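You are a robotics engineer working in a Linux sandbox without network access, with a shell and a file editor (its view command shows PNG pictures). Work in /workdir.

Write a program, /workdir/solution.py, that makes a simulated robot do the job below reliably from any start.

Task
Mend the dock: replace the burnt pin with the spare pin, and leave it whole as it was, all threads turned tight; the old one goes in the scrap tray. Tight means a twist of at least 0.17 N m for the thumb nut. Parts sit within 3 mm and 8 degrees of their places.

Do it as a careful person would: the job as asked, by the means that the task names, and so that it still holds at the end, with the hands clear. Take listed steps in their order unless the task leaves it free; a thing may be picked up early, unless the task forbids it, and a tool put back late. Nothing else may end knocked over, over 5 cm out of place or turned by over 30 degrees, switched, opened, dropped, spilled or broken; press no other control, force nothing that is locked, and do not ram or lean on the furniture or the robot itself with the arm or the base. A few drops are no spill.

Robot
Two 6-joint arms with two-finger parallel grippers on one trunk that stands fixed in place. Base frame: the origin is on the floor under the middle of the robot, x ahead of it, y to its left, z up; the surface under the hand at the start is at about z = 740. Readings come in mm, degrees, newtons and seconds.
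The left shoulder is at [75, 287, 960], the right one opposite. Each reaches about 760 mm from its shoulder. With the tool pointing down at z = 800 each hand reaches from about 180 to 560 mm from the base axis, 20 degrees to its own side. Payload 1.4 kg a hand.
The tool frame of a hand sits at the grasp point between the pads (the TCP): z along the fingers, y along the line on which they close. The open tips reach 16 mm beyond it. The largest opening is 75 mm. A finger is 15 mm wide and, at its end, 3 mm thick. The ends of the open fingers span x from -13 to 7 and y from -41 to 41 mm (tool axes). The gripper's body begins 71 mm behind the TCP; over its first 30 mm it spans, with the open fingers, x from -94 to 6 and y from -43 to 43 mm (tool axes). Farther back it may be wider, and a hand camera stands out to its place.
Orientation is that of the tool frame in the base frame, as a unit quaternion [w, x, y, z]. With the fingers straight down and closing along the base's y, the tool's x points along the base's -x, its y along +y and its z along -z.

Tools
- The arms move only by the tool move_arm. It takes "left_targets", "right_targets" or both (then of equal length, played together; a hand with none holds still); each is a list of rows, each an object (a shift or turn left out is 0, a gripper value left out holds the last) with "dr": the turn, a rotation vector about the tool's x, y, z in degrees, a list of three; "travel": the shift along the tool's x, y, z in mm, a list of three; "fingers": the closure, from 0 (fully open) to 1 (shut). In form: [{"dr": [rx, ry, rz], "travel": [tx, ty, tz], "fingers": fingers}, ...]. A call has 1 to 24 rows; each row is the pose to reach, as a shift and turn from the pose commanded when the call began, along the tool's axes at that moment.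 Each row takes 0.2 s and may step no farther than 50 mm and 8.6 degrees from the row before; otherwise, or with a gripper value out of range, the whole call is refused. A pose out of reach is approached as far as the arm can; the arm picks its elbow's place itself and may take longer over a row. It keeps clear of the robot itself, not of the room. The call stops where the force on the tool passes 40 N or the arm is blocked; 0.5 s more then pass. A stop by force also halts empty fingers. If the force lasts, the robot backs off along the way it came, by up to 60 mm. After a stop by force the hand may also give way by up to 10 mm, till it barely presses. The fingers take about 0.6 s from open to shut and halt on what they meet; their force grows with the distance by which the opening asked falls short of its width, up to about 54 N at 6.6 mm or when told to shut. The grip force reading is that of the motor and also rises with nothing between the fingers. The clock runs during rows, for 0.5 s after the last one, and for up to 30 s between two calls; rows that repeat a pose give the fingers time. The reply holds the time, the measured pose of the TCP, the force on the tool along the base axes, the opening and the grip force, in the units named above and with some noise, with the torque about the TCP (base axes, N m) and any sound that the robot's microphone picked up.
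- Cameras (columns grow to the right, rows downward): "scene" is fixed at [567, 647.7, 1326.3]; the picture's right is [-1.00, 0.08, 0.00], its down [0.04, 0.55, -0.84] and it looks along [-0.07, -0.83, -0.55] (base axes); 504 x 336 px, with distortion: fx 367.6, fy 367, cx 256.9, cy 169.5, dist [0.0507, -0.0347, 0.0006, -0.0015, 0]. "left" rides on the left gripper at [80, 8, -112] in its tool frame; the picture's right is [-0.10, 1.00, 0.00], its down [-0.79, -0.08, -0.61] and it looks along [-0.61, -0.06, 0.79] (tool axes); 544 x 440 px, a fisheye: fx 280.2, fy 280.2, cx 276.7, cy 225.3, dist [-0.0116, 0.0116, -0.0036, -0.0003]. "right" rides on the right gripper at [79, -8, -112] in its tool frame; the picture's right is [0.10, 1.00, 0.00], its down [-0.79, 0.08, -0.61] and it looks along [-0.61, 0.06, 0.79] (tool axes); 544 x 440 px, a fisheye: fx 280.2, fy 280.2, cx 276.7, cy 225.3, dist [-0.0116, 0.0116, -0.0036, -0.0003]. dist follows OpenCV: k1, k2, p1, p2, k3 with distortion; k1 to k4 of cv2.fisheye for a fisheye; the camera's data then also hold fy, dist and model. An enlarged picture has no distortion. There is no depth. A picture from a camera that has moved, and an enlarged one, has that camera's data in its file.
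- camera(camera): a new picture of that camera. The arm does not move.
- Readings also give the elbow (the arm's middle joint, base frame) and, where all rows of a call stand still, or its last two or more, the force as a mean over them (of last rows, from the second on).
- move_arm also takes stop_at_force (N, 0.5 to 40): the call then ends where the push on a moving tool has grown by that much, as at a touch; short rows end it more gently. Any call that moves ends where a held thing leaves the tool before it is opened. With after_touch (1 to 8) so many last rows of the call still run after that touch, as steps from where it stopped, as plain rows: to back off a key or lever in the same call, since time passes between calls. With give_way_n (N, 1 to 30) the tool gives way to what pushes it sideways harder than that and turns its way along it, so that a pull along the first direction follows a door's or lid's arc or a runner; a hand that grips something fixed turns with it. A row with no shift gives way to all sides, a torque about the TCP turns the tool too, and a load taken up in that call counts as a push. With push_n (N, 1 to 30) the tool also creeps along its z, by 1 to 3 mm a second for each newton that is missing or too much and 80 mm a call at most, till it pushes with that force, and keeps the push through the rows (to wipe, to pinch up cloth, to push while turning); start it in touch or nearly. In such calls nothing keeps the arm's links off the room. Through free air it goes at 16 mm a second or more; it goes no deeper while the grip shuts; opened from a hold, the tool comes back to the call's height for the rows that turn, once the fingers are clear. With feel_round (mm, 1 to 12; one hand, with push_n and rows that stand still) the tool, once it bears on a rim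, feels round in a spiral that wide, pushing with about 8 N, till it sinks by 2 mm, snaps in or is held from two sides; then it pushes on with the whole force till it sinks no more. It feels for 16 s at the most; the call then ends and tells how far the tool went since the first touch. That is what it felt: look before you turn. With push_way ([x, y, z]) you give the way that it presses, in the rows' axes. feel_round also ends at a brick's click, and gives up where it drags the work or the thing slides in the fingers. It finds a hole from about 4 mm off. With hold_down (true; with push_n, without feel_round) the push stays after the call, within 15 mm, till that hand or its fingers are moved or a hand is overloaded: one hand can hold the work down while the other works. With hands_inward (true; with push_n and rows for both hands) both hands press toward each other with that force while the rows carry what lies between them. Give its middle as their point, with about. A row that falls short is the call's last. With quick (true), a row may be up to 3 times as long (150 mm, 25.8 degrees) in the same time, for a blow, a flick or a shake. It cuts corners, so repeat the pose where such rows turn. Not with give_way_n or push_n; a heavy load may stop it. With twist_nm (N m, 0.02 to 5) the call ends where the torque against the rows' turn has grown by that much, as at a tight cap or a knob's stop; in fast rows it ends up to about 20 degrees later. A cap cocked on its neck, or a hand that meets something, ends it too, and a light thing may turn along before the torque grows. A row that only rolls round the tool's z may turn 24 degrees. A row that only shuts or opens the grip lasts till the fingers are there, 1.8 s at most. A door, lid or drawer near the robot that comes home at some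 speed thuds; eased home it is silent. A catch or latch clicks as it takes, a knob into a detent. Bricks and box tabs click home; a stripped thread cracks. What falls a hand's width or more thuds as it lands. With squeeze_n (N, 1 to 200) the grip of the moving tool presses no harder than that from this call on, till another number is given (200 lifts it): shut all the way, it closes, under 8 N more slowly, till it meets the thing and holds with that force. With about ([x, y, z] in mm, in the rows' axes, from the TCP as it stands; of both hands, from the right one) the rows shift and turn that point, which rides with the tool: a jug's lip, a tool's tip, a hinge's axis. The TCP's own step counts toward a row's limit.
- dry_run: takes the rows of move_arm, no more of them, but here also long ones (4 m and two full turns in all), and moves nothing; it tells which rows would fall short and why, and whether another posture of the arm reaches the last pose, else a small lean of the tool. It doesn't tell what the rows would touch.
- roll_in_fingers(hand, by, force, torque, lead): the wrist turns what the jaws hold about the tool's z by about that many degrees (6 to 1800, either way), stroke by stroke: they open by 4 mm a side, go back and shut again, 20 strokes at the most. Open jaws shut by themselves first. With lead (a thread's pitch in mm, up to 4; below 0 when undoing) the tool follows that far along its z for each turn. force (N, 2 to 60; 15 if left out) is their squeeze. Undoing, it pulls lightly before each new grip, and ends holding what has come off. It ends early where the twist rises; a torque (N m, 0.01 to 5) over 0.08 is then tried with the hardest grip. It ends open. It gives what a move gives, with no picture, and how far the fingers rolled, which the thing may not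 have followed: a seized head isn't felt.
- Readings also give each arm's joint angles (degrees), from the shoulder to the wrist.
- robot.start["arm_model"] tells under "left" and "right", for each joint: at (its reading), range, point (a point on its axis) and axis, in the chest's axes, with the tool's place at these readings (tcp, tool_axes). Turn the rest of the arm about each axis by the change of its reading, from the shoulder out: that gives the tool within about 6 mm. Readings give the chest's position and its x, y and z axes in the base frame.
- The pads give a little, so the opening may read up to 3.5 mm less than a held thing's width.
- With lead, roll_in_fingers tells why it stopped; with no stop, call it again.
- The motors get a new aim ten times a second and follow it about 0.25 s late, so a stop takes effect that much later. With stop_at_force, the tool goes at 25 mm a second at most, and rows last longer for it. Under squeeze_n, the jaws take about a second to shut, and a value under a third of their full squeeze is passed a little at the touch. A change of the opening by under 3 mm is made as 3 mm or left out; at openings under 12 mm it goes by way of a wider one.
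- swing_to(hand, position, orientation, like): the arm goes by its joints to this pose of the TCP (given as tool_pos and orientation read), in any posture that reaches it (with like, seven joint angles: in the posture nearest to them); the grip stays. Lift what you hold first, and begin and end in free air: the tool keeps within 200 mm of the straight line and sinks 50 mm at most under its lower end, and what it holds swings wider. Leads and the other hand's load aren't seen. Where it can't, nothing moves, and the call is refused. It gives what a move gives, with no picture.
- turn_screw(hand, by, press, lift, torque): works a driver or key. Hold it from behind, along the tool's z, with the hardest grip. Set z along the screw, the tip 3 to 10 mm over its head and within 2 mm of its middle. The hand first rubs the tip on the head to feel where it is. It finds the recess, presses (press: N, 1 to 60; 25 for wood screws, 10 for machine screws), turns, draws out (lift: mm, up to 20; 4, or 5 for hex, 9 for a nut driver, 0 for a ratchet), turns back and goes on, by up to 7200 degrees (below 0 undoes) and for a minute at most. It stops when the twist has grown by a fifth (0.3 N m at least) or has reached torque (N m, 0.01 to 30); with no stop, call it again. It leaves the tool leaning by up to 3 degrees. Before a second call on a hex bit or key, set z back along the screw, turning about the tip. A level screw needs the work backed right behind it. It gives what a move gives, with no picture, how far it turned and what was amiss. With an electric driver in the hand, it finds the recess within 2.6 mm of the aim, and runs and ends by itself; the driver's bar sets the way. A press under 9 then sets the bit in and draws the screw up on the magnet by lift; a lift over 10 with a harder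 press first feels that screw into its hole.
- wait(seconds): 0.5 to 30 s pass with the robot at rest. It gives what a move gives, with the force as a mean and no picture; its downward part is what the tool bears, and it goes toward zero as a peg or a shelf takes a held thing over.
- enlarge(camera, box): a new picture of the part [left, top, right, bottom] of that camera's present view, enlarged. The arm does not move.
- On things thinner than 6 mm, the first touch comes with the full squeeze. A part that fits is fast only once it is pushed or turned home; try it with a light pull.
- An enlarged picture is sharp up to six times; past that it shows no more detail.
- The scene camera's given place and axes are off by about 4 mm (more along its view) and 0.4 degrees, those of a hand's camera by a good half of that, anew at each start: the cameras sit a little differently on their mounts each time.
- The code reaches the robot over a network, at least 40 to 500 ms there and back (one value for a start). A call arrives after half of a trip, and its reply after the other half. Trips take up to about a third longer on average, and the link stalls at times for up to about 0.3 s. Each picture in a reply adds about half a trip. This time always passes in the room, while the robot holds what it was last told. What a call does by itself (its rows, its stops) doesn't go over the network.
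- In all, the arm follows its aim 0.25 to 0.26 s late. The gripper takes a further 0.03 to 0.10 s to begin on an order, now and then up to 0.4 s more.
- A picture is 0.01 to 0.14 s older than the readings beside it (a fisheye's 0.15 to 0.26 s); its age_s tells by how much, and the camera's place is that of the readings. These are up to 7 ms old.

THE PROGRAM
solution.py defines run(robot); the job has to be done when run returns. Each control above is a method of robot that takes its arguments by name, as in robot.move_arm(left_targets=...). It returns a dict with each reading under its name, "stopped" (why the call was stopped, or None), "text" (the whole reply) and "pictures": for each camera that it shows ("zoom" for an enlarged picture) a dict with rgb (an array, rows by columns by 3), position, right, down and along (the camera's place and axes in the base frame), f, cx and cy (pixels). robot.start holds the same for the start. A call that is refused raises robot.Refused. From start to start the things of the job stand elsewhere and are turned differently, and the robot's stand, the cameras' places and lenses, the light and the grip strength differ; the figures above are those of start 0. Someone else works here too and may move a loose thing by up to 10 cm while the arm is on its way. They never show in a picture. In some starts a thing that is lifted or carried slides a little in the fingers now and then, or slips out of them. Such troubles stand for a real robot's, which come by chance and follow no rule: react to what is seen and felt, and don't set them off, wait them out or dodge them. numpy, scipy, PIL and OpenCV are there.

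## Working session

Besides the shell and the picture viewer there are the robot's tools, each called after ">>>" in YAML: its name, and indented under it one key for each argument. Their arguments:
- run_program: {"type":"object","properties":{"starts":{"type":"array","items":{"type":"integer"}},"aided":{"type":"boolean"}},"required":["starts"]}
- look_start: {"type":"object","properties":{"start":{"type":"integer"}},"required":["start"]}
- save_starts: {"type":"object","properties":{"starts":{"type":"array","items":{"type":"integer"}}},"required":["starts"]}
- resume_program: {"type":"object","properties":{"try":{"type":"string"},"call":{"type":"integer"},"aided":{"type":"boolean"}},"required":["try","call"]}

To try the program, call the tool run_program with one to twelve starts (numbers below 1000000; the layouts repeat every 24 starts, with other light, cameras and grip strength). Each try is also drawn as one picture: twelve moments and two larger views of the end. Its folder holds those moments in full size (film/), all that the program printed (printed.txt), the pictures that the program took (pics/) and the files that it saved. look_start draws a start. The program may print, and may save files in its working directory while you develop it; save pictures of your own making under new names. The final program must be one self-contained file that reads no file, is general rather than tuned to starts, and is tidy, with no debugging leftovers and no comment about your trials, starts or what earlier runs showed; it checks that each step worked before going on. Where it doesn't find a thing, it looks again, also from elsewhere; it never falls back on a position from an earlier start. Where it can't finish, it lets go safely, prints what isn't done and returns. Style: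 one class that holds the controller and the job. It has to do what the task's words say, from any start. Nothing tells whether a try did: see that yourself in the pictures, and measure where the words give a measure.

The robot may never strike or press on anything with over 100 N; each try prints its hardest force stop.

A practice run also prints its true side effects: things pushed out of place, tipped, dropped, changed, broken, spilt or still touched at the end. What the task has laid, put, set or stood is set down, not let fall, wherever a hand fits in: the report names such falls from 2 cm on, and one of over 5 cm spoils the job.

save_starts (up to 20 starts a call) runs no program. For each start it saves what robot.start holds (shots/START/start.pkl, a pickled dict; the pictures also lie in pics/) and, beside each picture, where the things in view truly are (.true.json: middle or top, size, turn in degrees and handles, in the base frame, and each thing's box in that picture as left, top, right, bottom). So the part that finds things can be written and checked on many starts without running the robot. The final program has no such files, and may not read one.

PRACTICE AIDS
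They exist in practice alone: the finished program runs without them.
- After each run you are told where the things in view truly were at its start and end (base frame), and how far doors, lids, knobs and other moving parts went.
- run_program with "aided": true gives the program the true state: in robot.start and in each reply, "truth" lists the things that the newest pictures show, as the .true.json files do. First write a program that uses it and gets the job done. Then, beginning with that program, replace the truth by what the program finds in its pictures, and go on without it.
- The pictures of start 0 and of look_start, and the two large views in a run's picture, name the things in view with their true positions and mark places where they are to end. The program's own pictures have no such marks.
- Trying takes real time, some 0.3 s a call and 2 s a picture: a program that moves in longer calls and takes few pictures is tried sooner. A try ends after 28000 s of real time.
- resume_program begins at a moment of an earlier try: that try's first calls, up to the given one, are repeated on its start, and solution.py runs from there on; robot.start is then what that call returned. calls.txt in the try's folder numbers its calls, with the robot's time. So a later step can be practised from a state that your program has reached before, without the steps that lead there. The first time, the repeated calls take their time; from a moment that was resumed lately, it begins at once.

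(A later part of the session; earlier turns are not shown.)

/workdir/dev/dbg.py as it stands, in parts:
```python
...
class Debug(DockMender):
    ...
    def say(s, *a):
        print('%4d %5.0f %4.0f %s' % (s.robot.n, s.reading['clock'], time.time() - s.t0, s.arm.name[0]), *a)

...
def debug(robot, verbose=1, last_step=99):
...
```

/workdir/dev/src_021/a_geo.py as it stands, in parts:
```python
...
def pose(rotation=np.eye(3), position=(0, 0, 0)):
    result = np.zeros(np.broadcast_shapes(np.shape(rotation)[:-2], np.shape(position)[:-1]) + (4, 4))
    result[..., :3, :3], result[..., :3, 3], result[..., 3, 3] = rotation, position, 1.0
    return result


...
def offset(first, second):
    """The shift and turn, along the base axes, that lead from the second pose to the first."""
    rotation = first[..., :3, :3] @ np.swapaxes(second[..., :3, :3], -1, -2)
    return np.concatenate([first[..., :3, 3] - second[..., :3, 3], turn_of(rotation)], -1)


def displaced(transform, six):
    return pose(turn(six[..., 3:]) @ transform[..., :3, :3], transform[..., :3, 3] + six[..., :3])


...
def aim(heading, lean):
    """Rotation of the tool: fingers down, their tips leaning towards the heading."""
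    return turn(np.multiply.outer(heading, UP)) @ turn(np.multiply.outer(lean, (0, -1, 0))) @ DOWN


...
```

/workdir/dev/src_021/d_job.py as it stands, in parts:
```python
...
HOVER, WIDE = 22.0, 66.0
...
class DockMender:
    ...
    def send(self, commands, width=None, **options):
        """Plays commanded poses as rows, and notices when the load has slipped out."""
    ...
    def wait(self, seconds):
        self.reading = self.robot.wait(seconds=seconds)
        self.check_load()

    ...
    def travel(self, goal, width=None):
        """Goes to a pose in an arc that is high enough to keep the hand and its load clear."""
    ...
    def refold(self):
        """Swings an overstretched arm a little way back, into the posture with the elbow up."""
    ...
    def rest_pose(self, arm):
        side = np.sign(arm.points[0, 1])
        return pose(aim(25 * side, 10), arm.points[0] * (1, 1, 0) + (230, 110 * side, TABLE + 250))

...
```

```bash
cd /workdir; cat dev/dbg.py | head -150
```

```text
# ================================================================ development wrapper
import pickle, time, traceback, base64, zlib
np.set_printoptions(precision=1, suppress=True, linewidth=220)
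RESUME = None
LOG = []


class Counting:
    def __init__(s, robot, n=0):
        s.robot, s.n, s.start, s.Refused, s.truth = robot, n, robot.start, robot.Refused, {}
        s.note(robot.start)

    def note(s, r):
        for t in r.get('truth') or []:
            s.truth.setdefault(t['name'], [])
            s.truth[t['name']] = [u for u in r['truth'] if u['name'] == t['name']]

    def __getattr__(s, name):
        def call(**k):
            s.n += 1
            r = getattr(s.robot, name)(**k)
            s.note(r)
            if name == 'move_arm' and (r['stopped'] or 'out of reach' in r['text'] or 'ound' in r['text'] or 'hear' in r['text']):
                print('   !!', r['stopped'], '|', ' '.join(l for l in r['text'].split('\n') if not l.startswith(('left_', 'right_', 'chest', 'clock')))[:300])
            return r
        return call


_match = globals().get('_match', match)
def match(pictures, shape, guess, covariance, others, riders=()):
    f = _match(pictures, shape, guess, covariance, others, riders)
    LOG.append((shape, f, guess))
    return f


def fs(f):
    return '%.2f/%d' % (f.share, f.count)


class Debug(DockMender):
    verbose = 1
    attempts = {}
    def say(s, *a):
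        print('%4d %5.0f %4.0f %s' % (s.robot.n, s.reading['clock'], time.time() - s.t0, s.arm.name[0]), *a)

    def rel(s, p):
        return twist_of(inv(s.dock) @ p) if s.dock is not None else twist_of(p)

    def hl(s, t):
        return 'p%s h%.0f l%.0f' % (s.rel(t)[:3], bearing(t[:3, 1]) - 90, np.degrees(np.arcsin(np.cross(t[:3, 1], UP) @ t[:3, 2])))

    def force(s):
        return 'F%s T%s w%.1f' % (np.array(s.reading[s.arm.name + '_wrist_force']), s.reading[s.arm.name + '_ft_torque'], s.width())

    def state(s):
        return dict(arms=[dict(vars(a)) for a in s.arms], arm=s.arms.index(s.arm) if False else [a is s.arm for a in s.arms].index(True), dock=s.dock, hold=s.hold,
                    held=[t is s.held for t in s.things], things=[{k: v for k, v in vars(t).items() if k not in ('shape', 'grasps', 'tilts', 'seat', 'entry', 'colour', 'name')} for t in s.things],
                    grasp=int(bool(s.held) and s.grasp is not s.held.grasps[0]), clear=np.packbits(s.clear), n=s.robot.n, step=s.step, surveyed=s.surveyed)

    def restore(s, d):
        for a, v in zip(s.arms, d['arms']): vars(a).update(v)
        for t, v, h in zip(s.things, d['things'], d['held']):
            vars(t).update({k: x for k, x in v.items() if k not in ('colour', 'name')})
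            if h: s.held, s.grasp = t, t.grasps[d.get('grasp', 0)]
        s.arm, s.dock, s.hold, s.step = s.arms[d['arm']], d['dock'], d['hold'], d['step']
        s.surveyed = d.get('surveyed', True)
        s.clear = np.unpackbits(d['clear'])[:s.clear.size].reshape(s.clear.shape) > 0

    def snap(s, *a):
        super().snap(*a)
        s.shots.append(dict(s.state(), reading={k: v for k, v in s.reading.items() if k not in ('pictures', 'truth')}))

    def travel(s, goal, width=None):
        s.say('travel', s.hl(goal), 'q', joints_for(s.arm, goal)[0].round().astype(int))
        super().travel(goal, width)

    def take_bearings(s, wary):
        before = s.tool(); r = super().take_bearings(wary); f = LOG[-1][1]
        d = offset(s.tool(), before)
        if s.verbose > 1 or not r or size(d[:3]) > 2.5 or f.share < .7:
            s.say('  dock', len(s.pictures), fs(f), 'ok' if r else 'REFUSED', d, '' if r else twist_of(inv(LOG[-1][2]) @ f.pose))
        return r

    def measure_load(s):
        before = s.hold; n = len(LOG); super().measure_load()
        s.say('  load', [fs(f) for _, f, _ in LOG[n:]], offset(s.hold, before), 'at', s.rel(s.tool() @ s.hold))

    def measure(s, thing, guess, *a, **k):
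        r = super().measure(thing, guess, *a, **k)
        s.say('  measure', thing.name, fs(LOG[-1][1]), '%s by %s' % (s.rel(r.pose), offset(r.pose, guess)[:3]))
        return r

    def ranked(s, thing, *a):
        r = super().ranked(thing, *a)
        s.say('  ranked', thing.name, len(a[0]), [(round(float(c), 2), s.rel(p).round().astype(int).tolist()) for c, p in r[:2]])
        return r

    def feel(s):
        z = s.tool()[2, 3]; super().feel(); s.say('  feel %.1f' % (s.tool()[2, 3] - z), s.reading['stopped'], s.force())

    def calibrate(s):
        n = len(LOG); r = super().calibrate()
        s.say('calibrate', r, [fs(f) for _, f, _ in LOG[n:]], 'mount', twist_of(s.arm.mount), 'state', s.arm.state[:9], 'dock', None if s.dock is None else twist_of(s.dock))
        return r

    def way_round(s, p):
        r = super().way_round(p); s.say('  way', r); return r

    def plan(s, thing, places):
        t = time.time(); m = super().plan(thing, places)
        s.say('plan', thing.name, m.arm.name, 'final' if m.final else 'DETOUR', 'cost %.1f w%d' % (m.cost, m.grasp.width), '' if s.held else 'from ' + s.hl(thing.pose @ m.grip), 'to', s.hl(m.goal @ m.grip), 'tilt %.0f' % tilt_of(m.goal), '%.1fs' % (time.time() - t))
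        return m

    def steer(s, goal, *a):
        m = super().steer(goal, *a); s.trace.append(m)
        if s.verbose > 1: s.say('    steer', s.rel(goal)[:3], 'miss', m, 'lead', s.arm.lead, s.force())
        return m

    def lower(s, goal, *a):
        s.trace = []; r = super().lower(goal, *a)
        s.say('  lower', 'ok' if r else 'BLOCKED', len(s.trace), 'z', np.array([m[2] for m in s.trace]), 'miss', s.trace[-1], 'lead', s.arm.lead[:3], s.force())
        return r

    def press(s, goal, *a):
        s.trace = []; r = super().press(goal, *a)
        s.say('  press -> %.1f' % r, 'z', np.array([m[2] for m in s.trace]), 'miss', s.trace[-1], s.force())
        return r

    def wring(s, *a):
        s.say('  wring from', s.hl(s.tool()), s.force()); r = super().wring(*a); s.say('  wring', r, s.hl(s.tool()), s.force()); return r

    def lose(s, thing, where):
        s.say('  LOSE', thing.name, s.rel(where), s.force()); super().lose(thing, where)

    def rise(s, h):
        z = s.tool()[2, 3]; r = super().rise(h)
        if s.held or not r: s.say('  rise %.0f -> %.0f' % (h, s.tool()[2, 3] - z), r, s.force())
        return r

    def strokes_for(s, nut):
        r = super().strokes_for(nut); s.say('strokes', r[0].name, r[1], r[2][[0, -1]]); return r

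    def follow(s, path, width=None, first=False, **k):
        r = super().follow(path, width, first, **k)
        if first and s.verbose > 1: s.say('    stroke', len(path), s.hl(s.tool()), s.force())
        return r

    def insert(s, thing, goal):
```

```bash
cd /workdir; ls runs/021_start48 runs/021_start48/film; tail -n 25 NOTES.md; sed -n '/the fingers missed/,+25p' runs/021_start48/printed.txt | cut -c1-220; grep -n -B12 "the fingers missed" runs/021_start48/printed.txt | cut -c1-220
```

```text
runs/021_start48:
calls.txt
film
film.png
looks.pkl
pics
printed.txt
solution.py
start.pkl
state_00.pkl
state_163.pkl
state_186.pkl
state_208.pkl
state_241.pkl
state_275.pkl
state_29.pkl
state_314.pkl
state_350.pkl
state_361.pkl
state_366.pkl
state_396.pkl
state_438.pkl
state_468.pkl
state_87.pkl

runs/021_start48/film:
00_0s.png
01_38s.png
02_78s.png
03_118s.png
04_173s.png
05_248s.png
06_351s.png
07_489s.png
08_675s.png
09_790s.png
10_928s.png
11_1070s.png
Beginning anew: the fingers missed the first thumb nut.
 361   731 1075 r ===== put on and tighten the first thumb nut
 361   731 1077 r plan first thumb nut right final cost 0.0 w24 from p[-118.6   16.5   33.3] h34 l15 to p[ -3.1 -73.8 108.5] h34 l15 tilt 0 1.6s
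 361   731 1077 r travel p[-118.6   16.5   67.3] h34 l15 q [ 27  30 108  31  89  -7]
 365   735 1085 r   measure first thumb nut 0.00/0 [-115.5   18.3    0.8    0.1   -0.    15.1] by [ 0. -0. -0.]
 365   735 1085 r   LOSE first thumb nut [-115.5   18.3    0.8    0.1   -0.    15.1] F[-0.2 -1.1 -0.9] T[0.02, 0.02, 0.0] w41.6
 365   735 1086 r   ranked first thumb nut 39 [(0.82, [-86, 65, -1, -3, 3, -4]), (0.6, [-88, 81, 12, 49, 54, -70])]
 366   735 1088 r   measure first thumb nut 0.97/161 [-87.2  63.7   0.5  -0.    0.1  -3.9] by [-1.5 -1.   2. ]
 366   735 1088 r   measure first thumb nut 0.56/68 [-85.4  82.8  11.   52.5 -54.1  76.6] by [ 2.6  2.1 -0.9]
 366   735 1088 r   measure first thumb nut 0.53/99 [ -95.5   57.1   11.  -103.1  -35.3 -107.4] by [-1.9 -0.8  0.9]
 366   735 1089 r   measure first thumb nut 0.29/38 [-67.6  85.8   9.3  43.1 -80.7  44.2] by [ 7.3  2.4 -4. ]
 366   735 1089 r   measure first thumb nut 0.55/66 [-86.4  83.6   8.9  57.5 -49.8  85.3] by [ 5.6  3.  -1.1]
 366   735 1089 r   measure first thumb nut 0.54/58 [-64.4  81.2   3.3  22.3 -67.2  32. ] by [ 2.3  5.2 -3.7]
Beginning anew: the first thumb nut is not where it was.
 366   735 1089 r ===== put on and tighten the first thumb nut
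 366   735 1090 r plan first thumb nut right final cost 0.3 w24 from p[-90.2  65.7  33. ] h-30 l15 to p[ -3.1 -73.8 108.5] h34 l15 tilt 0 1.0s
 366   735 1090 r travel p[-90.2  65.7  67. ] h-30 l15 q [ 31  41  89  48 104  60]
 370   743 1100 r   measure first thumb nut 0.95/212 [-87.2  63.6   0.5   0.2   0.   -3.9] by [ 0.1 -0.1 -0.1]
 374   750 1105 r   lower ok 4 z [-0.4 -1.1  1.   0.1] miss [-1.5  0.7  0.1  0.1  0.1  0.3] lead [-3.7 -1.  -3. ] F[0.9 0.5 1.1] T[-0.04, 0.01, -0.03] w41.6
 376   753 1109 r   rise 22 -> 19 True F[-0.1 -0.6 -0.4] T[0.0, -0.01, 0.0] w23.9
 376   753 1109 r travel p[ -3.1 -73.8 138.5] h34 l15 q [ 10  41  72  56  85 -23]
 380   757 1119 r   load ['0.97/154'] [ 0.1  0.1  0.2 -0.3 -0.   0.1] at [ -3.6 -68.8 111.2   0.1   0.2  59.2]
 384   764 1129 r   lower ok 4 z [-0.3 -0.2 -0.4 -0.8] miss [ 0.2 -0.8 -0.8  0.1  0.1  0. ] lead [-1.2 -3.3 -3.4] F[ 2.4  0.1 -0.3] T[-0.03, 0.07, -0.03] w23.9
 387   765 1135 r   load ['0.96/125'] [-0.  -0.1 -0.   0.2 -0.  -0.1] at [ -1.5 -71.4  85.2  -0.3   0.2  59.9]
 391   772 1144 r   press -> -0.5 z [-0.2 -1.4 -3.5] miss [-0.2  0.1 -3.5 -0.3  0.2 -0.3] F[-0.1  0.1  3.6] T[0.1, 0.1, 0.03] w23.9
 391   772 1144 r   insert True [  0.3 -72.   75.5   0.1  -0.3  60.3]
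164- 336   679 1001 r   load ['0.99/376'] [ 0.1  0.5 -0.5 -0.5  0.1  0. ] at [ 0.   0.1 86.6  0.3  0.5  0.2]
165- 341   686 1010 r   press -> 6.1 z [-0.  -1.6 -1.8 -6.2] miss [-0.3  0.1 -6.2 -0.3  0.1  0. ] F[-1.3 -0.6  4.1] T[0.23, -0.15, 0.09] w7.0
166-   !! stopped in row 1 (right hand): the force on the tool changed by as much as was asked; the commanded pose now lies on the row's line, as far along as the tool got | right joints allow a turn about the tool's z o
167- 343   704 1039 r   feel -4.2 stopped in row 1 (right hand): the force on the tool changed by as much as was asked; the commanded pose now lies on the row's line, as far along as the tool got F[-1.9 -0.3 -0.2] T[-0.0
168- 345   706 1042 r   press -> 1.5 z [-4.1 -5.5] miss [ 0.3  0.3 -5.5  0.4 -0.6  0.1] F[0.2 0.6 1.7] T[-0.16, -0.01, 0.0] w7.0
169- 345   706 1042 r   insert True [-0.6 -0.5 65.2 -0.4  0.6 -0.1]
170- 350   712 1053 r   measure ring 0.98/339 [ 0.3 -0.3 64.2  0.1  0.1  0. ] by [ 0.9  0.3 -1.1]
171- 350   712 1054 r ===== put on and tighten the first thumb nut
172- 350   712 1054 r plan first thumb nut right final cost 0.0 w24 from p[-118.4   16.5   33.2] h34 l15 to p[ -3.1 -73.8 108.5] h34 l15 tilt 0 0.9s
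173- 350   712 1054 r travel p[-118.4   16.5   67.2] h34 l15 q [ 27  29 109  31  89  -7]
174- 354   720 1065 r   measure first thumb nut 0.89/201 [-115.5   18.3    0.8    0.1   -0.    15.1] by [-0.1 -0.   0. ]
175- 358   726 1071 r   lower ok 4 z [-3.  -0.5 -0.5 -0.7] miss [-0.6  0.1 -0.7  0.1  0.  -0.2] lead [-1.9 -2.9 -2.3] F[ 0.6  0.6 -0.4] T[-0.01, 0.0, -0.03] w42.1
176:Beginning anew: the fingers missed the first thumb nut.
```

```bash
cd /workdir; cat dev/mk.py; sed -n 150,260p dev/dbg.py; ls dev; grep -n -i "out of reach" runs/020_start32/printed.txt | head -5 | cut -c1-400
```

```text
"""mk.py plain | mk.py debug [verbose] [last step] [run folder, step] [extra.py]"""
import sys,pickle,base64,zlib,ast,os
a=sys.argv[1:]
s=''.join(open(f'/workdir/src/{f}.py').read() for f in ('a_geo','b_arm','c_things','d_job'))
if a[0]=='debug':
    d=open('/workdir/dev/dbg.py').read()+f'\nVERBOSE, LAST = {a[1] if a[1:] else 1}, {repr(a[2]) if a[2:] else 99}\n'
    if a[3:] and a[3]!='-':
        st=pickle.load(open(f'/workdir/runs/{a[3]}/state_{int(a[4]):02d}.pkl','rb'))
        f=f'/workdir/runs/{a[3]}/start.pkl'
        if not os.path.exists(f): f=sorted(x for x in (f'/workdir/runs/{r}/start.pkl' for r in os.listdir('/workdir/runs') if r.split('_')[1]==a[3].split('_')[1]) if os.path.exists(x))[-1]
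        st['start']=pickle.load(open(f,'rb'))
        d=d.replace('RESUME = None','RESUME = '+repr(base64.b64encode(zlib.compress(pickle.dumps(st)))))
        print('resume at call',st['n'])
    s+=d
    if a[5:]: s+=open('/workdir/dev/'+a[5]).read()
ast.parse(s); open(os.environ.get('OUT','/workdir/solution.py'),'w').write(s); print(len(s.split('\n')),'lines')
    def insert(s, thing, goal):
        r = super().insert(thing, goal); s.say('  insert', r, s.rel(s.tool() @ s.hold)); return r

    def fingers(s, width, *a):
        if s.verbose > 1 and width: s.say('    before opening', s.hl(s.tool()), s.force())
        super().fingers(width, *a)
        if s.verbose > 1 and not width: s.say('    shut', s.hl(s.tool()), s.force())

    def steps(s):
        for name, f, *a in super().steps():
            def g(*a, name=name, f=f):
                pickle.dump(s.state(), open('state_%02d.pkl' % s.robot.n, 'wb'))
                s.say('=====', name)
                s.step = name
                try:
                    return f(*a)
                finally:
                    pickle.dump(s.shots, open('looks.pkl', 'wb'))
            if str(s.last_step) in name: return
            yield name, g, *a


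def debug(robot, verbose=1, last_step=99):
    saved = pickle.loads(zlib.decompress(base64.b64decode(RESUME))) if RESUME else None
    proxy = Counting(robot, saved['n'] if saved else 0)
    if saved: proxy.start = saved['start']
    m = Debug(proxy); m.t0, m.shots, m.step, m.trace, m.verbose, m.last_step = time.time(), [], 0, [], verbose, last_step
    if saved:
        m.restore(saved); m.reading = proxy.wait(seconds=0.5)
    else:
        pickle.dump({k: ({c: {a: b for a, b in p.items() if a != 'rgb'} for c, p in v.items()} if k == 'pictures' else v) for k, v in robot.start.items()}, open('start.pkl', 'wb'))
    return m


def run(robot):
    m = debug(robot, VERBOSE, LAST)
    m.work()
    m.say('END')
base.py
build.sh
dbg.py
dims.py
dv.py
e1.py
e2.py
e3.py
e4.py
e5.py
e6.py
e7.py
e8.py
e9.py
ed.py
geo.py
kin.py
ld.py
mk.py
mock.py
n1.py
n2.py
n3.py
n4.py
n5.py
n6.py
nv.py
p1.py
p2.py
p3.py
p4.py
p5.py
parts.py
s1.py
s2.py
s3.py
s4.py
s5.py
s6.py
src_020
src_021
t1.py
t10.py
t11.py
t12.py
t13.py
t14.py
t15.py
t2.py
t3.py
t4.py
t5.py
t6.py
t7.py
t8.py
t9.py
u1.py
u2.py
u3.py
u4.py
u5.py
u6.py
u7.py
u8.py
x1.py
x2.py
x3.py
xc.py
265:   !! stopped in row 3 (right hand): the arm was blocked (hand on something outside); the commanded pose is now the measured one | right hand out of reach, approached as far as the arm can: row 3 (row 3: the arm can't take that pose from this posture; short by 6.0 mm and 0.0 degrees) right joints allow a turn about the tool's z of: [0.0, -40.0] stops so far: 1 stopped in row 3 (right hand): th
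270:   !! None | right hand out of reach, approached as far as the arm can: row 1 (row 1: the arm can't take that pose from this posture; short by 7.0 mm and 0.0 degrees) right joints allow a turn about the tool's z of: [0.0, -40.0] stops so far: 1
275:   !! stopped in row 1 (right hand): the arm was blocked (hand on something outside); the commanded pose is now the measured one | right hand out of reach, approached as far as the arm can: row 1 (row 1: the arm can't take that pose from this posture; short by 17.0 mm and 0.0 degrees) right joints allow a turn about the tool's z of: [0.0, -40.0] stops so far: 2 stopped in row 1 (right hand): t
280:   !! None | right hand out of reach, approached as far as the arm can: row 3 (row 3: the arm can't take that pose from this posture; short by 17.0 mm and 2.0 degrees) right joints allow a turn about the tool's z of: [0.0, 0.0] stops so far: 2
285:   !! None | right hand out of reach, approached as far as the arm can: row 1 (row 1: the arm can't take that pose from this posture; short by 18.0 mm and 0.0 degrees) right joints allow a turn about the tool's z of: [0.0, 0.0] stops so far: 2
```

```bash
cd /workdir/dev; export OMP_NUM_THREADS=1; cat > x4.py <<'EOF'


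def run(robot):
    m = debug(robot, 1, 99)
    for m.arm in m.arms[::-1]:
        m.travel(m.rest_pose(m.arm), WIDE)
    def show(t):
        m.say(t, m.reading['right_joint angles'], m.reading['right_tool_pos'], m.reading['right_elbow'], m.reading['stopped'])
    for far in ((740, -300, 930), (760, -380, 900)):
        m.travel(pose(aim(0, 30), (600, -300, 930)))
        show('near')
        goal = pose(aim(0, 30), far)
        way = offset(goal, m.arm.command)
        m.send(displaced(m.arm.command, way * np.linspace(0, 1, 20)[1:, None]))
        show('far')
        for k in range(2):
            try:
                m.refold()
            except robot.Refused as e:
                print('refused', e)
            show('refolded')
            m.wait(1.0)
            show('waited')
            try:
                m.travel(m.rest_pose(m.arm))
                show('home')
                break
            except (InterruptedError, robot.Refused) as e:
                print('travel', e)
                show('stuck')
EOF
python3 mk.py debug 1 99 - - x4.py
```

```text
1872 lines
```

>>> run_program:
  starts: [0]

```text
start 0: the program ran to its end; ended at 39 s after 12 calls; force stops 0; side effects: none; picture: runs/022_start0/film.png
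truly, at the start (base frame, mm): spare pin middle [400.0, -263.0, 762.0], turned 66.0 degrees; insulating bridge middle [500.0, -150.0, 799.0], turned -90.0 degrees; dock ring middle [500.0, -150.0, 814.0], turned -90.0 degrees; thumb nut middle [500.0, -78.0, 823.0], turned -90.0 degrees; thumb nut middle [500.0, -222.0, 823.0], turned -90.0 degrees; dock scrap top [560.0, 150.0, 744.0], turned -90.0 degrees; spares board middle [540.0, -350.0, 750.0], turned -90.0 degrees; scrap tray middle [560.0, 150.0, 757.0], turned -90.0 degrees
truly, at the end (base frame, mm): spare pin middle [400.0, -263.0, 762.0], turned 66.0 degrees; insulating bridge middle [500.0, -150.0, 799.0], turned -90.0 degrees; dock ring middle [500.0, -150.0, 814.0], turned -90.0 degrees; thumb nut middle [500.0, -78.0, 823.0], turned -90.0 degrees; thumb nut middle [500.0, -222.0, 823.0], turned -90.0 degrees; dock scrap top [560.0, 150.0, 744.0], turned -90.0 degrees; spares board middle [540.0, -350.0, 750.0], turned -90.0 degrees; scrap tray middle [560.0, 150.0, 757.0], turned -90.0 degrees
   0     0    0 l travel p[290.  409.9 990. ] h25 l10 q [-26  -3 105  69  90  -1]
   1     5    4 r travel p[ 289.8 -410.1  990. ] h-25 l10 q [-25  -3 105  69  90  -1]
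   2     9    7 r travel p[ 600. -300.  930.] h0 l30 q [ 0 45 56 49 90  0]
   3    14   11 r near [-0.2, 44.4, 0.0, 55.4, 50.1, 89.8, 0.1] [598.8, -301.2, 936.4] [265.1, -301.0, 1149.0] None
   !! None | right hand out of reach, approached as far as the arm can: row 6 (row 6: the arm can't take that pose from this posture; short by 8.0 mm and 0.0 degrees) right joints allow a turn about the tool's z of: [120.0, -120.0]
   4    16   13 r far [-0.1, 65.6, 0.0, 18.3, 68.2, 89.8, 0.1] [631.2, -301.0, 921.4] [320.9, -300.9, 1069.2] None
   5    17   14 r refolded [-0.3, 45.3, 0.0, 47.2, 58.7, 89.7, 0.1] [592.1, -302.1, 963.4] [267.0, -301.2, 1146.0] None
   6    19   15 r waited [-0.2, 44.4, 0.0, 47.6, 58.4, 89.8, 0.1] [591.6, -301.3, 968.7] [265.1, -301.0, 1149.0] None
   6    19   15 r travel p[ 289.8 -410.1  990. ] h-25 l10 q [-25  -3 105  69  90  -1]
   7    24   19 r home [-25.4, -3.2, 0.0, 103.6, 69.4, 89.9, -0.3] [291.4, -410.2, 993.7] [65.1, -301.9, 1223.8] None
   7    24   19 r travel p[ 600. -300.  930.] h0 l30 q [ 0 45 56 49 90  0]
   8    29   23 r near [-0.3, 44.7, 0.0, 55.0, 50.2, 89.7, 0.0] [599.6, -301.7, 935.4] [266.1, -301.1, 1147.9] None
   !! None | right hand out of reach, approached as far as the arm can: row 6 (row 6: the arm can't take that pose from this posture; short by 11.0 mm and 0.0 degrees) right joints allow a turn about the tool's z of: [120.0, -120.0]
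   9    31   25 r far [-2.1, 68.0, 0.0, 15.0, 68.8, 89.2, -1.6] [634.9, -320.1, 915.2] [324.9, -310.0, 1059.2] None
  10    32   26 r refolded [-2.1, 45.4, 0.0, 47.8, 56.7, 89.3, -1.7] [598.2, -318.6, 961.9] [267.9, -307.1, 1144.9] None
  11    34   27 r waited [-2.1, 45.2, 0.0, 47.5, 57.7, 89.2, -1.6] [595.1, -318.7, 964.1] [267.0, -307.8, 1146.1] None
  11    34   27 r travel p[ 289.8 -410.1  990. ] h-25 l10 q [-25  -3 105  69  90  -1]
  12    39   30 r home [-25.1, -3.1, 0.0, 103.5, 69.3, 90.1, -0.5] [292.8, -409.8, 994.1] [65.1, -302.1, 1223.9] None
```

```bash
cd /workdir; for s in 48 49 50 51 52 53 56 57; do echo "== $s"; sed -n '/===== put the burnt/,/===== fit the spare/p' runs/021_start$s/printed.txt | grep -v "ranked\|  dock" | cut -c1-210 | tail -n 14; done
```

```text
== 48
 209   464  688 l travel p[ -2.    7.5 100. ] h-71 l45 q [ 42  59  56  21  68 -24]
 213   471  698 l   measure burnt pin 0.85/117 [ 0.   0.2 22.1 -0.6 -0.2 -0. ] by [0.  0.2 0.1]
 222   485  709 l   lower ok 9 z [-5.7 -0.9  2.1  2.8 12.6  0.6 -0.9  1.  -0.3] miss [ 1.6  0.1 -0.3 -0.1 -0.2  0.1] lead [ 0.   0.4 -4.6] F[ 1.3 -1.5  0. ] T[0.01, -0.03, -0.02] w28.1
 224   489  713 l   rise 40 -> 36 True F[ 0.5 -0.4  0.2] T[0.02, -0.01, -0.03] w12.2
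 224   489  713 l travel p[ 59.3 308.7  89.4] h-12 l44 q [ 17  33 106  -8  91   2]
 228   495  725 l   load ['0.94/153'] [-1.   0.   1.8  0.  -2.2 -0. ] at [ 63.7 303.7  50.   -0.7   0.1  59.1]
 228   495  726 l   measure scrap tray 0.69/218 [ 60.7 303.7   0.6  -0.    1.3  -0.1] by [-5.3 -3.2  2.9]
 228   495  726 l plan burnt pin left final cost 0.6 w14  to p[ 53.4 305.9  41.5] h-11 l42 tilt 1 0.3s
 228   495  727 l travel p[ 53.4 305.9  93.5] h-11 l42 q [ 18  33 104  -3  92   3]
 232   499  735 l   load ['0.94/151'] [-0.   0.  -0.1 -0.  -0.1  0. ] at [ 57.8 305.8  50.6   1.2   1.9  59.8]
 232   499  736 l   measure scrap tray 0.70/215 [ 60.6 303.4   1.1  -0.    1.6  -0.3] by [-0.1 -0.3  0.4]
 236   507  744 l   press -> 0.5 z [-0.2 -0.6 -4.5] miss [-3.   1.  -4.5  0.4  0.7  0.1] F[ 1.  -0.3  1.6] T[0.01, 0.03, 0.02] w12.2
 241   512  752 l   measure burnt pin 0.97/184 [ 64.7 301.9   4.5   0.8   0.6  59.8] by [ 0.6 -0.2 -0.7]
 241   512  752 l ===== fit the spare pin
== 49
 211   467  707 l travel p[ 61.2 310.9  88.7] h-15 l37 q [10 39 93 12 87 -7]
 215   472  717 l   load ['0.79/121'] [-1.8 -0.3  1.9  0.5 -3.  -0.4] at [ 70.8 306.8  53.5  -1.6  -0.8  44.9]
 215   472  717 l   measure scrap tray 0.61/178 [  63.6  305.8   -4.     0.3    0.4 -179.8] by [-3.8 -3.3 -0.3]
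 215   472  718 l plan burnt pin left final cost 0.3 w14  to p[ 56.6 307.3  36.1] h-15 l35 tilt 0 0.2s
 215   472  718 l travel p[ 56.6 307.3  88.1] h-15 l35 q [11 39 93 15 89 -6]
 219   476  724 l   load ['0.97/144'] [ 0.2  0.  -0.4 -0.2  1.2  0.1] at [ 63.1 308.   50.3   1.    0.8  45.4]
 219   476  725 l   measure scrap tray 0.60/178 [ 64.6 303.1  -3.5   0.2   0.5 179.8] by [ 1.  -2.7  0.5]
 219   476  725 l plan burnt pin left final cost 0.4 w14  to p[ 57.5 305.3  36.2] h-15 l36 tilt 0 0.6s
 219   476  725 l travel p[ 57.5 305.3  88.2] h-15 l36 q [11 38 94 13 88 -6]
 223   480  734 l   load ['0.97/145'] [-0.   0.   0.2 -0.1  0.3  0.1] at [ 61.8 306.1  48.3   0.8   0.9  45.3]
 223   480  736 l   measure scrap tray 0.60/181 [ 63.1 303.2  -3.    0.1  -0.8 179.9] by [-1.5  0.1  0.5]
 227   488  742 l   press -> 0.5 z [ 0.4 -0.2 -4.5] miss [-2.3  0.9 -4.5 -0.   0.7 -0.1] F[-2.5  0.2  1.7] T[0.02, -0.01, 0.03] w12.5
 232   493  751 l   measure burnt pin 0.95/214 [ 66.9 304.7   1.7   0.6   0.2  45.1] by [-0.5  2.4  0.7]
 232   493  751 l ===== fit the spare pin
== 50
 189   402  601 r ===== put the burnt pin in the scrap tray
 189   402  604 r plan burnt pin left final cost 3.4 w14 from p[-2.   7.5 57.6] h-77 l45 to p[ 60.  309.9  37. ] h-17 l45 tilt 1 3.0s
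 189   402  604 r travel p[-200.6 -268.4  250. ] h-25 l10 q [-27  -2 103  67  89  -2]
 190   411  610 l travel p[ -2.    7.5 100. ] h-77 l45 q [ 41  60  54  25  64 -27]
 194   418  621 l   measure burnt pin 0.86/110 [-0.   0.3 22.2 -0.5 -0.1 -0. ] by [-0.   0.3  0.2]
 198   426  626 l   lower ok 4 z [-5.2 -1.1  1.4 -0.7] miss [-0.5  0.5 -0.7  0.3  0.1  0.1] lead [-1.7 -0.4 -4.8] F[ 0.8 -0.7 -0.1] T[0.0, -0.01, 0.0] w28.2
 200   430  631 l   rise 40 -> 32 True F[ 0.4 -0.9 -0.4] T[0.0, 0.01, 0.02] w12.2
 200   430  631 l travel p[ 60.  309.9  89. ] h-17 l45 q [ 15  34 104  -6  87  -1]
 204   436  642 l   load ['0.90/144'] [-0.9 -0.2  2.   0.3 -2.7 -0.3] at [ 69.1 305.8  52.   -1.7  -0.8  59.4]
 204   436  643 l   measure scrap tray 0.68/200 [  65.   306.2   -3.    -1.9    0.2 -179.9] by [-2.2 -1.5 -0.3]
 208   444  651 l   press -> 0.4 z [ 0.7 -3.  -4.4] miss [-2.1  0.6 -4.4  0.1  0.3 -0.2] F[ 0.7 -0.2  1.1] T[0.02, 0.02, 0.02] w12.2
 213   450  661 l   measure burnt pin 0.90/189 [ 70.1 307.4   2.    0.1  -0.2  60. ] by [0.6 0.2 0.1]
 213   450  661 l ===== fit the spare pin
== 51
 194   398  611 l travel p[ -3.9   6.7 100. ] h-60 l45 q [43 59 57 22 77 -8]
 198   404  622 l   measure burnt pin 0.84/119 [-0.2  0.5 22.4 -0.4 -0.2 -0. ] by [-0.2  0.5  0.4]
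 202   411  627 l   lower ok 4 z [-4.2  1.7 -2.1 -2.2] miss [-0.6  0.6 -2.2  0.1 -0.   0. ] lead [-1.4 -0.6 -3.6] F[-0.2  0.1  0.9] T[-0.01, 0.04, 0.0] w28.1
 204   415  630 l   rise 40 -> 33 True F[-0.4  0.5 -0.3] T[-0.02, -0.01, -0.03] w12.5
 204   415  630 l travel p[ 57.8 312.1  85.7] h-15 l45 q [ 15  37 102  -2  90   6]
 208   421  640 l   load ['0.94/150'] [-1.9 -0.5  2.2  0.8 -2.1 -0.8] at [ 68.4 307.8  50.2  -2.6  -0.3  45.2]
 208   421  642 l   measure scrap tray 0.71/214 [ 66.2 305.   -3.4   0.1   1.2   0.1] by [ 1.1 -4.9  2.5]
 208   421  642 l plan burnt pin left final cost 0.6 w14  to p[ 60.  306.5  39.2] h-15 l42 tilt 1 0.7s
 208   421  642 l travel p[ 60.  306.5  91.2] h-15 l42 q [16 37 97  5 91  5]
 212   425  652 l   load ['0.89/147'] [ 0.   0.1 -0.  -0.1  0.3  0.1] at [ 65.9 304.9  53.7   0.5   1.1  45.4]
 212   425  653 l   measure scrap tray 0.72/211 [ 66.5 302.9  -3.8   0.1   0.8  -0.1] by [ 0.3 -2.  -0.4]
 216   432  660 l   press -> 1.1 z [-0.2 -0.4 -5.1] miss [-3.1  0.5 -5.1  0.3  1.   0.3] F[1.  0.5 1.3] T[0.0, 0.03, 0.03] w12.5
 221   438  669 l   measure burnt pin 0.95/206 [ 70.2 304.4   1.3   0.7   0.1  45. ] by [ 0.2  0.2 -0.6]
 221   438  669 l ===== fit the spare pin
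== 52
 221   457  678 l travel p[ 60.7 310.3  89.1] h-19 l37 q [ 9 40 92 14 84 -3]
 225   462  687 l   load ['0.76/109'] [-1.2  0.4  0.8 -0.5 -1.6  0.4] at [ 71.4 306.6  54.9  -0.6  -1.   44.5]
 225   462  688 l   measure scrap tray 0.66/202 [ 63.9 305.7  -3.1   0.9  -0.1 179.8] by [-3.3 -2.7  0.2]
 225   462  688 l plan burnt pin left final cost 0.3 w14  to p[ 56.2 307.7  35.3] h-19 l35 tilt 1 0.2s
 225   462  688 l travel p[ 56.2 307.7  87.3] h-19 l35 q [ 9 40 91 17 84 -2]
 229   467  696 l   load ['0.95/138'] [-0.3 -0.1  0.4  0.1 -0.8 -0.1] at [ 61.7 307.8  53.4  -0.4   0.1  44.9]
 229   467  696 l   measure scrap tray 0.67/203 [ 61.5 304.7  -0.8   0.7   0.3 179.6] by [-2.5 -0.8  2.3]
 229   467  696 l plan burnt pin left final cost 0.3 w14  to p[ 53.8 307.   37.8] h-20 l34 tilt 1 0.1s
 229   467  696 l travel p[ 53.8 307.   89.8] h-20 l34 q [ 9 40 90 18 84 -2]
 233   471  704 l   load ['0.97/140'] [-0.  -0.1  0.   0.1 -0.1 -0.1] at [ 61.3 305.8  56.1  -0.4   0.7  44.6]
 233   471  705 l   measure scrap tray 0.68/204 [ 61.2 304.2  -0.3   1.3   0.5 179.4] by [-0.3 -0.5  0.5]
 237   478  713 l   press -> 2.2 z [ 0.4 -2.3 -6.2] miss [-2.9 -0.4 -6.2  0.2  0.9 -0.2] F[1.4 0.4 1.9] T[-0.02, 0.02, 0.03] w12.5
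 242   483  722 l   measure burnt pin 0.98/221 [ 64.7 303.5   4.6   0.2   0.2  44.8] by [-0.4 -1.8 -1. ]
 242   483  722 l ===== fit the spare pin
== 53
 206   423  662 l travel p[ -3.9   6.7 100. ] h-58 l45 q [ 43  59  57  22  77 -10]
 210   430  674 l   measure burnt pin 0.87/125 [-0.1  0.2 22.2 -0.4 -0.2 -0. ] by [-0.1  0.2  0.2]
 214   437  679 l   lower ok 4 z [-5.4  0.8 -0.5 -0.7] miss [-0.1  1.1 -0.7  0.1 -0.1  0.1] lead [-3.6 -1.4 -4.6] F[-0.9  1.  -0.4] T[0.0, 0.01, -0.03] w28.1
 216   440  683 l   rise 40 -> 32 True F[-0.3 -0.3 -0.3] T[0.01, -0.04, 0.01] w12.4
 216   440  683 l travel p[ 58.2 312.2  84.9] h-13 l45 q [ 15  37 101  -2  89   3]
 220   446  694 l   load ['0.95/144'] [-2.  -0.   2.2  0.1 -2.8 -0.1] at [ 69.3 308.9  49.5  -1.9  -1.5  45.4]
 220   446  694 l   measure scrap tray 0.70/222 [ 67.7 306.2  -4.    0.3   1.3   0.2] by [ 2.3 -3.8  2.7]
 220   446  695 l plan burnt pin left final cost 0.6 w14  to p[ 61.4 307.8  36.7] h-13 l41 tilt 1 0.2s
 220   446  695 l travel p[ 61.4 307.8  88.7] h-13 l41 q [16 38 96  6 90  3]
 224   450  703 l   load ['0.96/155'] [-0.1  0.   0.1  0.  -0.7 -0. ] at [ 68.2 306.8  53.2   0.3   0.4  45.7]
 224   450  704 l   measure scrap tray 0.70/211 [ 67.8 304.7  -4.7   0.3   1.2   0.1] by [ 0.2 -1.4 -0.8]
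 228   457  711 l   press -> 0.0 z [-0.7 -1.4 -4. ] miss [-2.3  0.1 -4.   0.1  0.5 -0.1] F[-0.2 -0.2  0.7] T[0.01, 0.0, 0.01] w12.4
 233   463  719 l   measure burnt pin 0.96/216 [ 71.2 306.9   0.2  -0.3  -1.1  45.7] by [0.9 1.  0.1]
 233   463  719 l ===== fit the spare pin
== 56
 205   530  728 l travel p[ -1.5   5.7 100. ] h-73 l30 q [ 34  58  52  47  69 -36]
 209   538  740 l   measure burnt pin 0.80/114 [-0.   0.8 22.8 -0.7 -0.3 -0. ] by [-0.   0.8  0.8]
 218   554  752 l   lower ok 9 z [-2.1  2.4  0.2  1.7 10.1 -0.9  0.2  0.9  0.5] miss [-0.2 -0.3  0.5  0.1 -0.2  0.1] lead [-1.  -1.9 -4.8] F[ 0.1 -0.6 -0.2] T[0.0, 0.01, 0.01] w28.3
 220   559  756 l   rise 40 -> 36 True F[-0.3  1.7 -1.1] T[-0.03, -0.02, 0.0] w12.3
 220   559  756 l travel p[ 62.3 308.8  88.5] h2 l29 q [ 5 42 85 25 90  5]
 224   564  768 l   load ['0.96/147'] [-1.  -0.   1.7 -0.  -1.1 -0. ] at [ 67.5 306.4  52.9  -0.5   0.2  74.7]
 224   564  769 l   measure scrap tray 0.72/183 [ 64.  304.3  -1.2   0.2   1.1   0.1] by [-3.5 -4.6  3.2]
 224   564  769 l plan burnt pin left final cost 0.1 w14  to p[ 58.7 304.   40.2] h2 l28 tilt 1 0.1s
 224   564  769 l travel p[ 58.7 304.   92.2] h2 l28 q [ 5 42 84 27 91  5]
 228   570  778 l   load ['0.94/146'] [-0.1 -0.   0.3 -0.   0.4  0. ] at [ 61.8 305.1  51.8   1.2   1.3  74.9]
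 228   570  778 l   measure scrap tray 0.66/182 [ 63.6 302.1  -1.1   0.3   1.3  -0.1] by [-0.3 -2.2  0.1]
 232   579  788 l   press -> 1.0 z [-1.  -0.6 -5. ] miss [-3.2  0.4 -5.   0.2  1.  -0. ] F[-0.2  0.3  1.7] T[0.0, 0.0, 0.01] w12.3
 237   586  797 l   measure burnt pin 0.95/209 [ 68.2 304.4   3.7   0.   -0.5  75.3] by [ 0.2  0.8 -0.2]
 237   586  797 l ===== fit the spare pin
== 57
 247   550  810 l   measure scrap tray 0.85/246 [ 62.1 301.5  -1.2   3.    0.3 180. ] by [ 1.8  0.1 -0.8]
Beginning anew: the scrap tray is not where it was.
 247   550  810 l ===== put the burnt pin in the scrap tray
 247   550  810 l plan burnt pin left final cost 0.6 w14  to p[ 57.6 305.1  39.5] h-29 l36 tilt 2 0.3s
 247   550  810 l travel p[ 57.6 305.1  91.5] h-29 l36 q [23 60 52 32 86 -4]
 251   556  820 l   load ['0.95/158'] [-0.1 -0.  -0.   0.1 -0.5 -0.1] at [ 61.  300.7  55.5  -0.1   1.8   0.2]
 251   556  821 l   measure scrap tray 0.61/184 [  63.   298.2   -2.4    1.     1.2 -178.8] by [ 0.9 -3.3 -1.2]
 251   556  821 l plan burnt pin left final cost 0.4 w14  to p[ 56.8 300.8  38.1] h-28 l37 tilt 1 0.1s
 251   556  821 l travel p[ 56.8 300.8  90.1] h-28 l37 q [25 59 56 28 89 -4]
 255   561  831 l   load ['0.93/154'] [ 0.  -0.  -0.1  0.  -0.  -0. ] at [ 61.7 301.5  48.7   1.1   0.4   1. ]
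 255   561  832 l   measure scrap tray 0.61/187 [  63.4  296.8   -2.1    1.4    1.2 -178.8] by [ 0.4 -1.4  0.3]
 260   571  843 l   press -> 1.6 z [ 0.9 -0.8 -3.6 -5.6] miss [-2.   1.6 -5.6  0.5  0.8  0.1] F[-3.6  1.7  2.1] T[-0.01, 0.0, 0.0] w12.3
 265   577  853 l   measure burnt pin 0.93/214 [ 65.6 297.8   3.4  -0.3  -0.4   1.1] by [0.1 1.6 0.1]
 265   577  853 l ===== fit the spare pin
```

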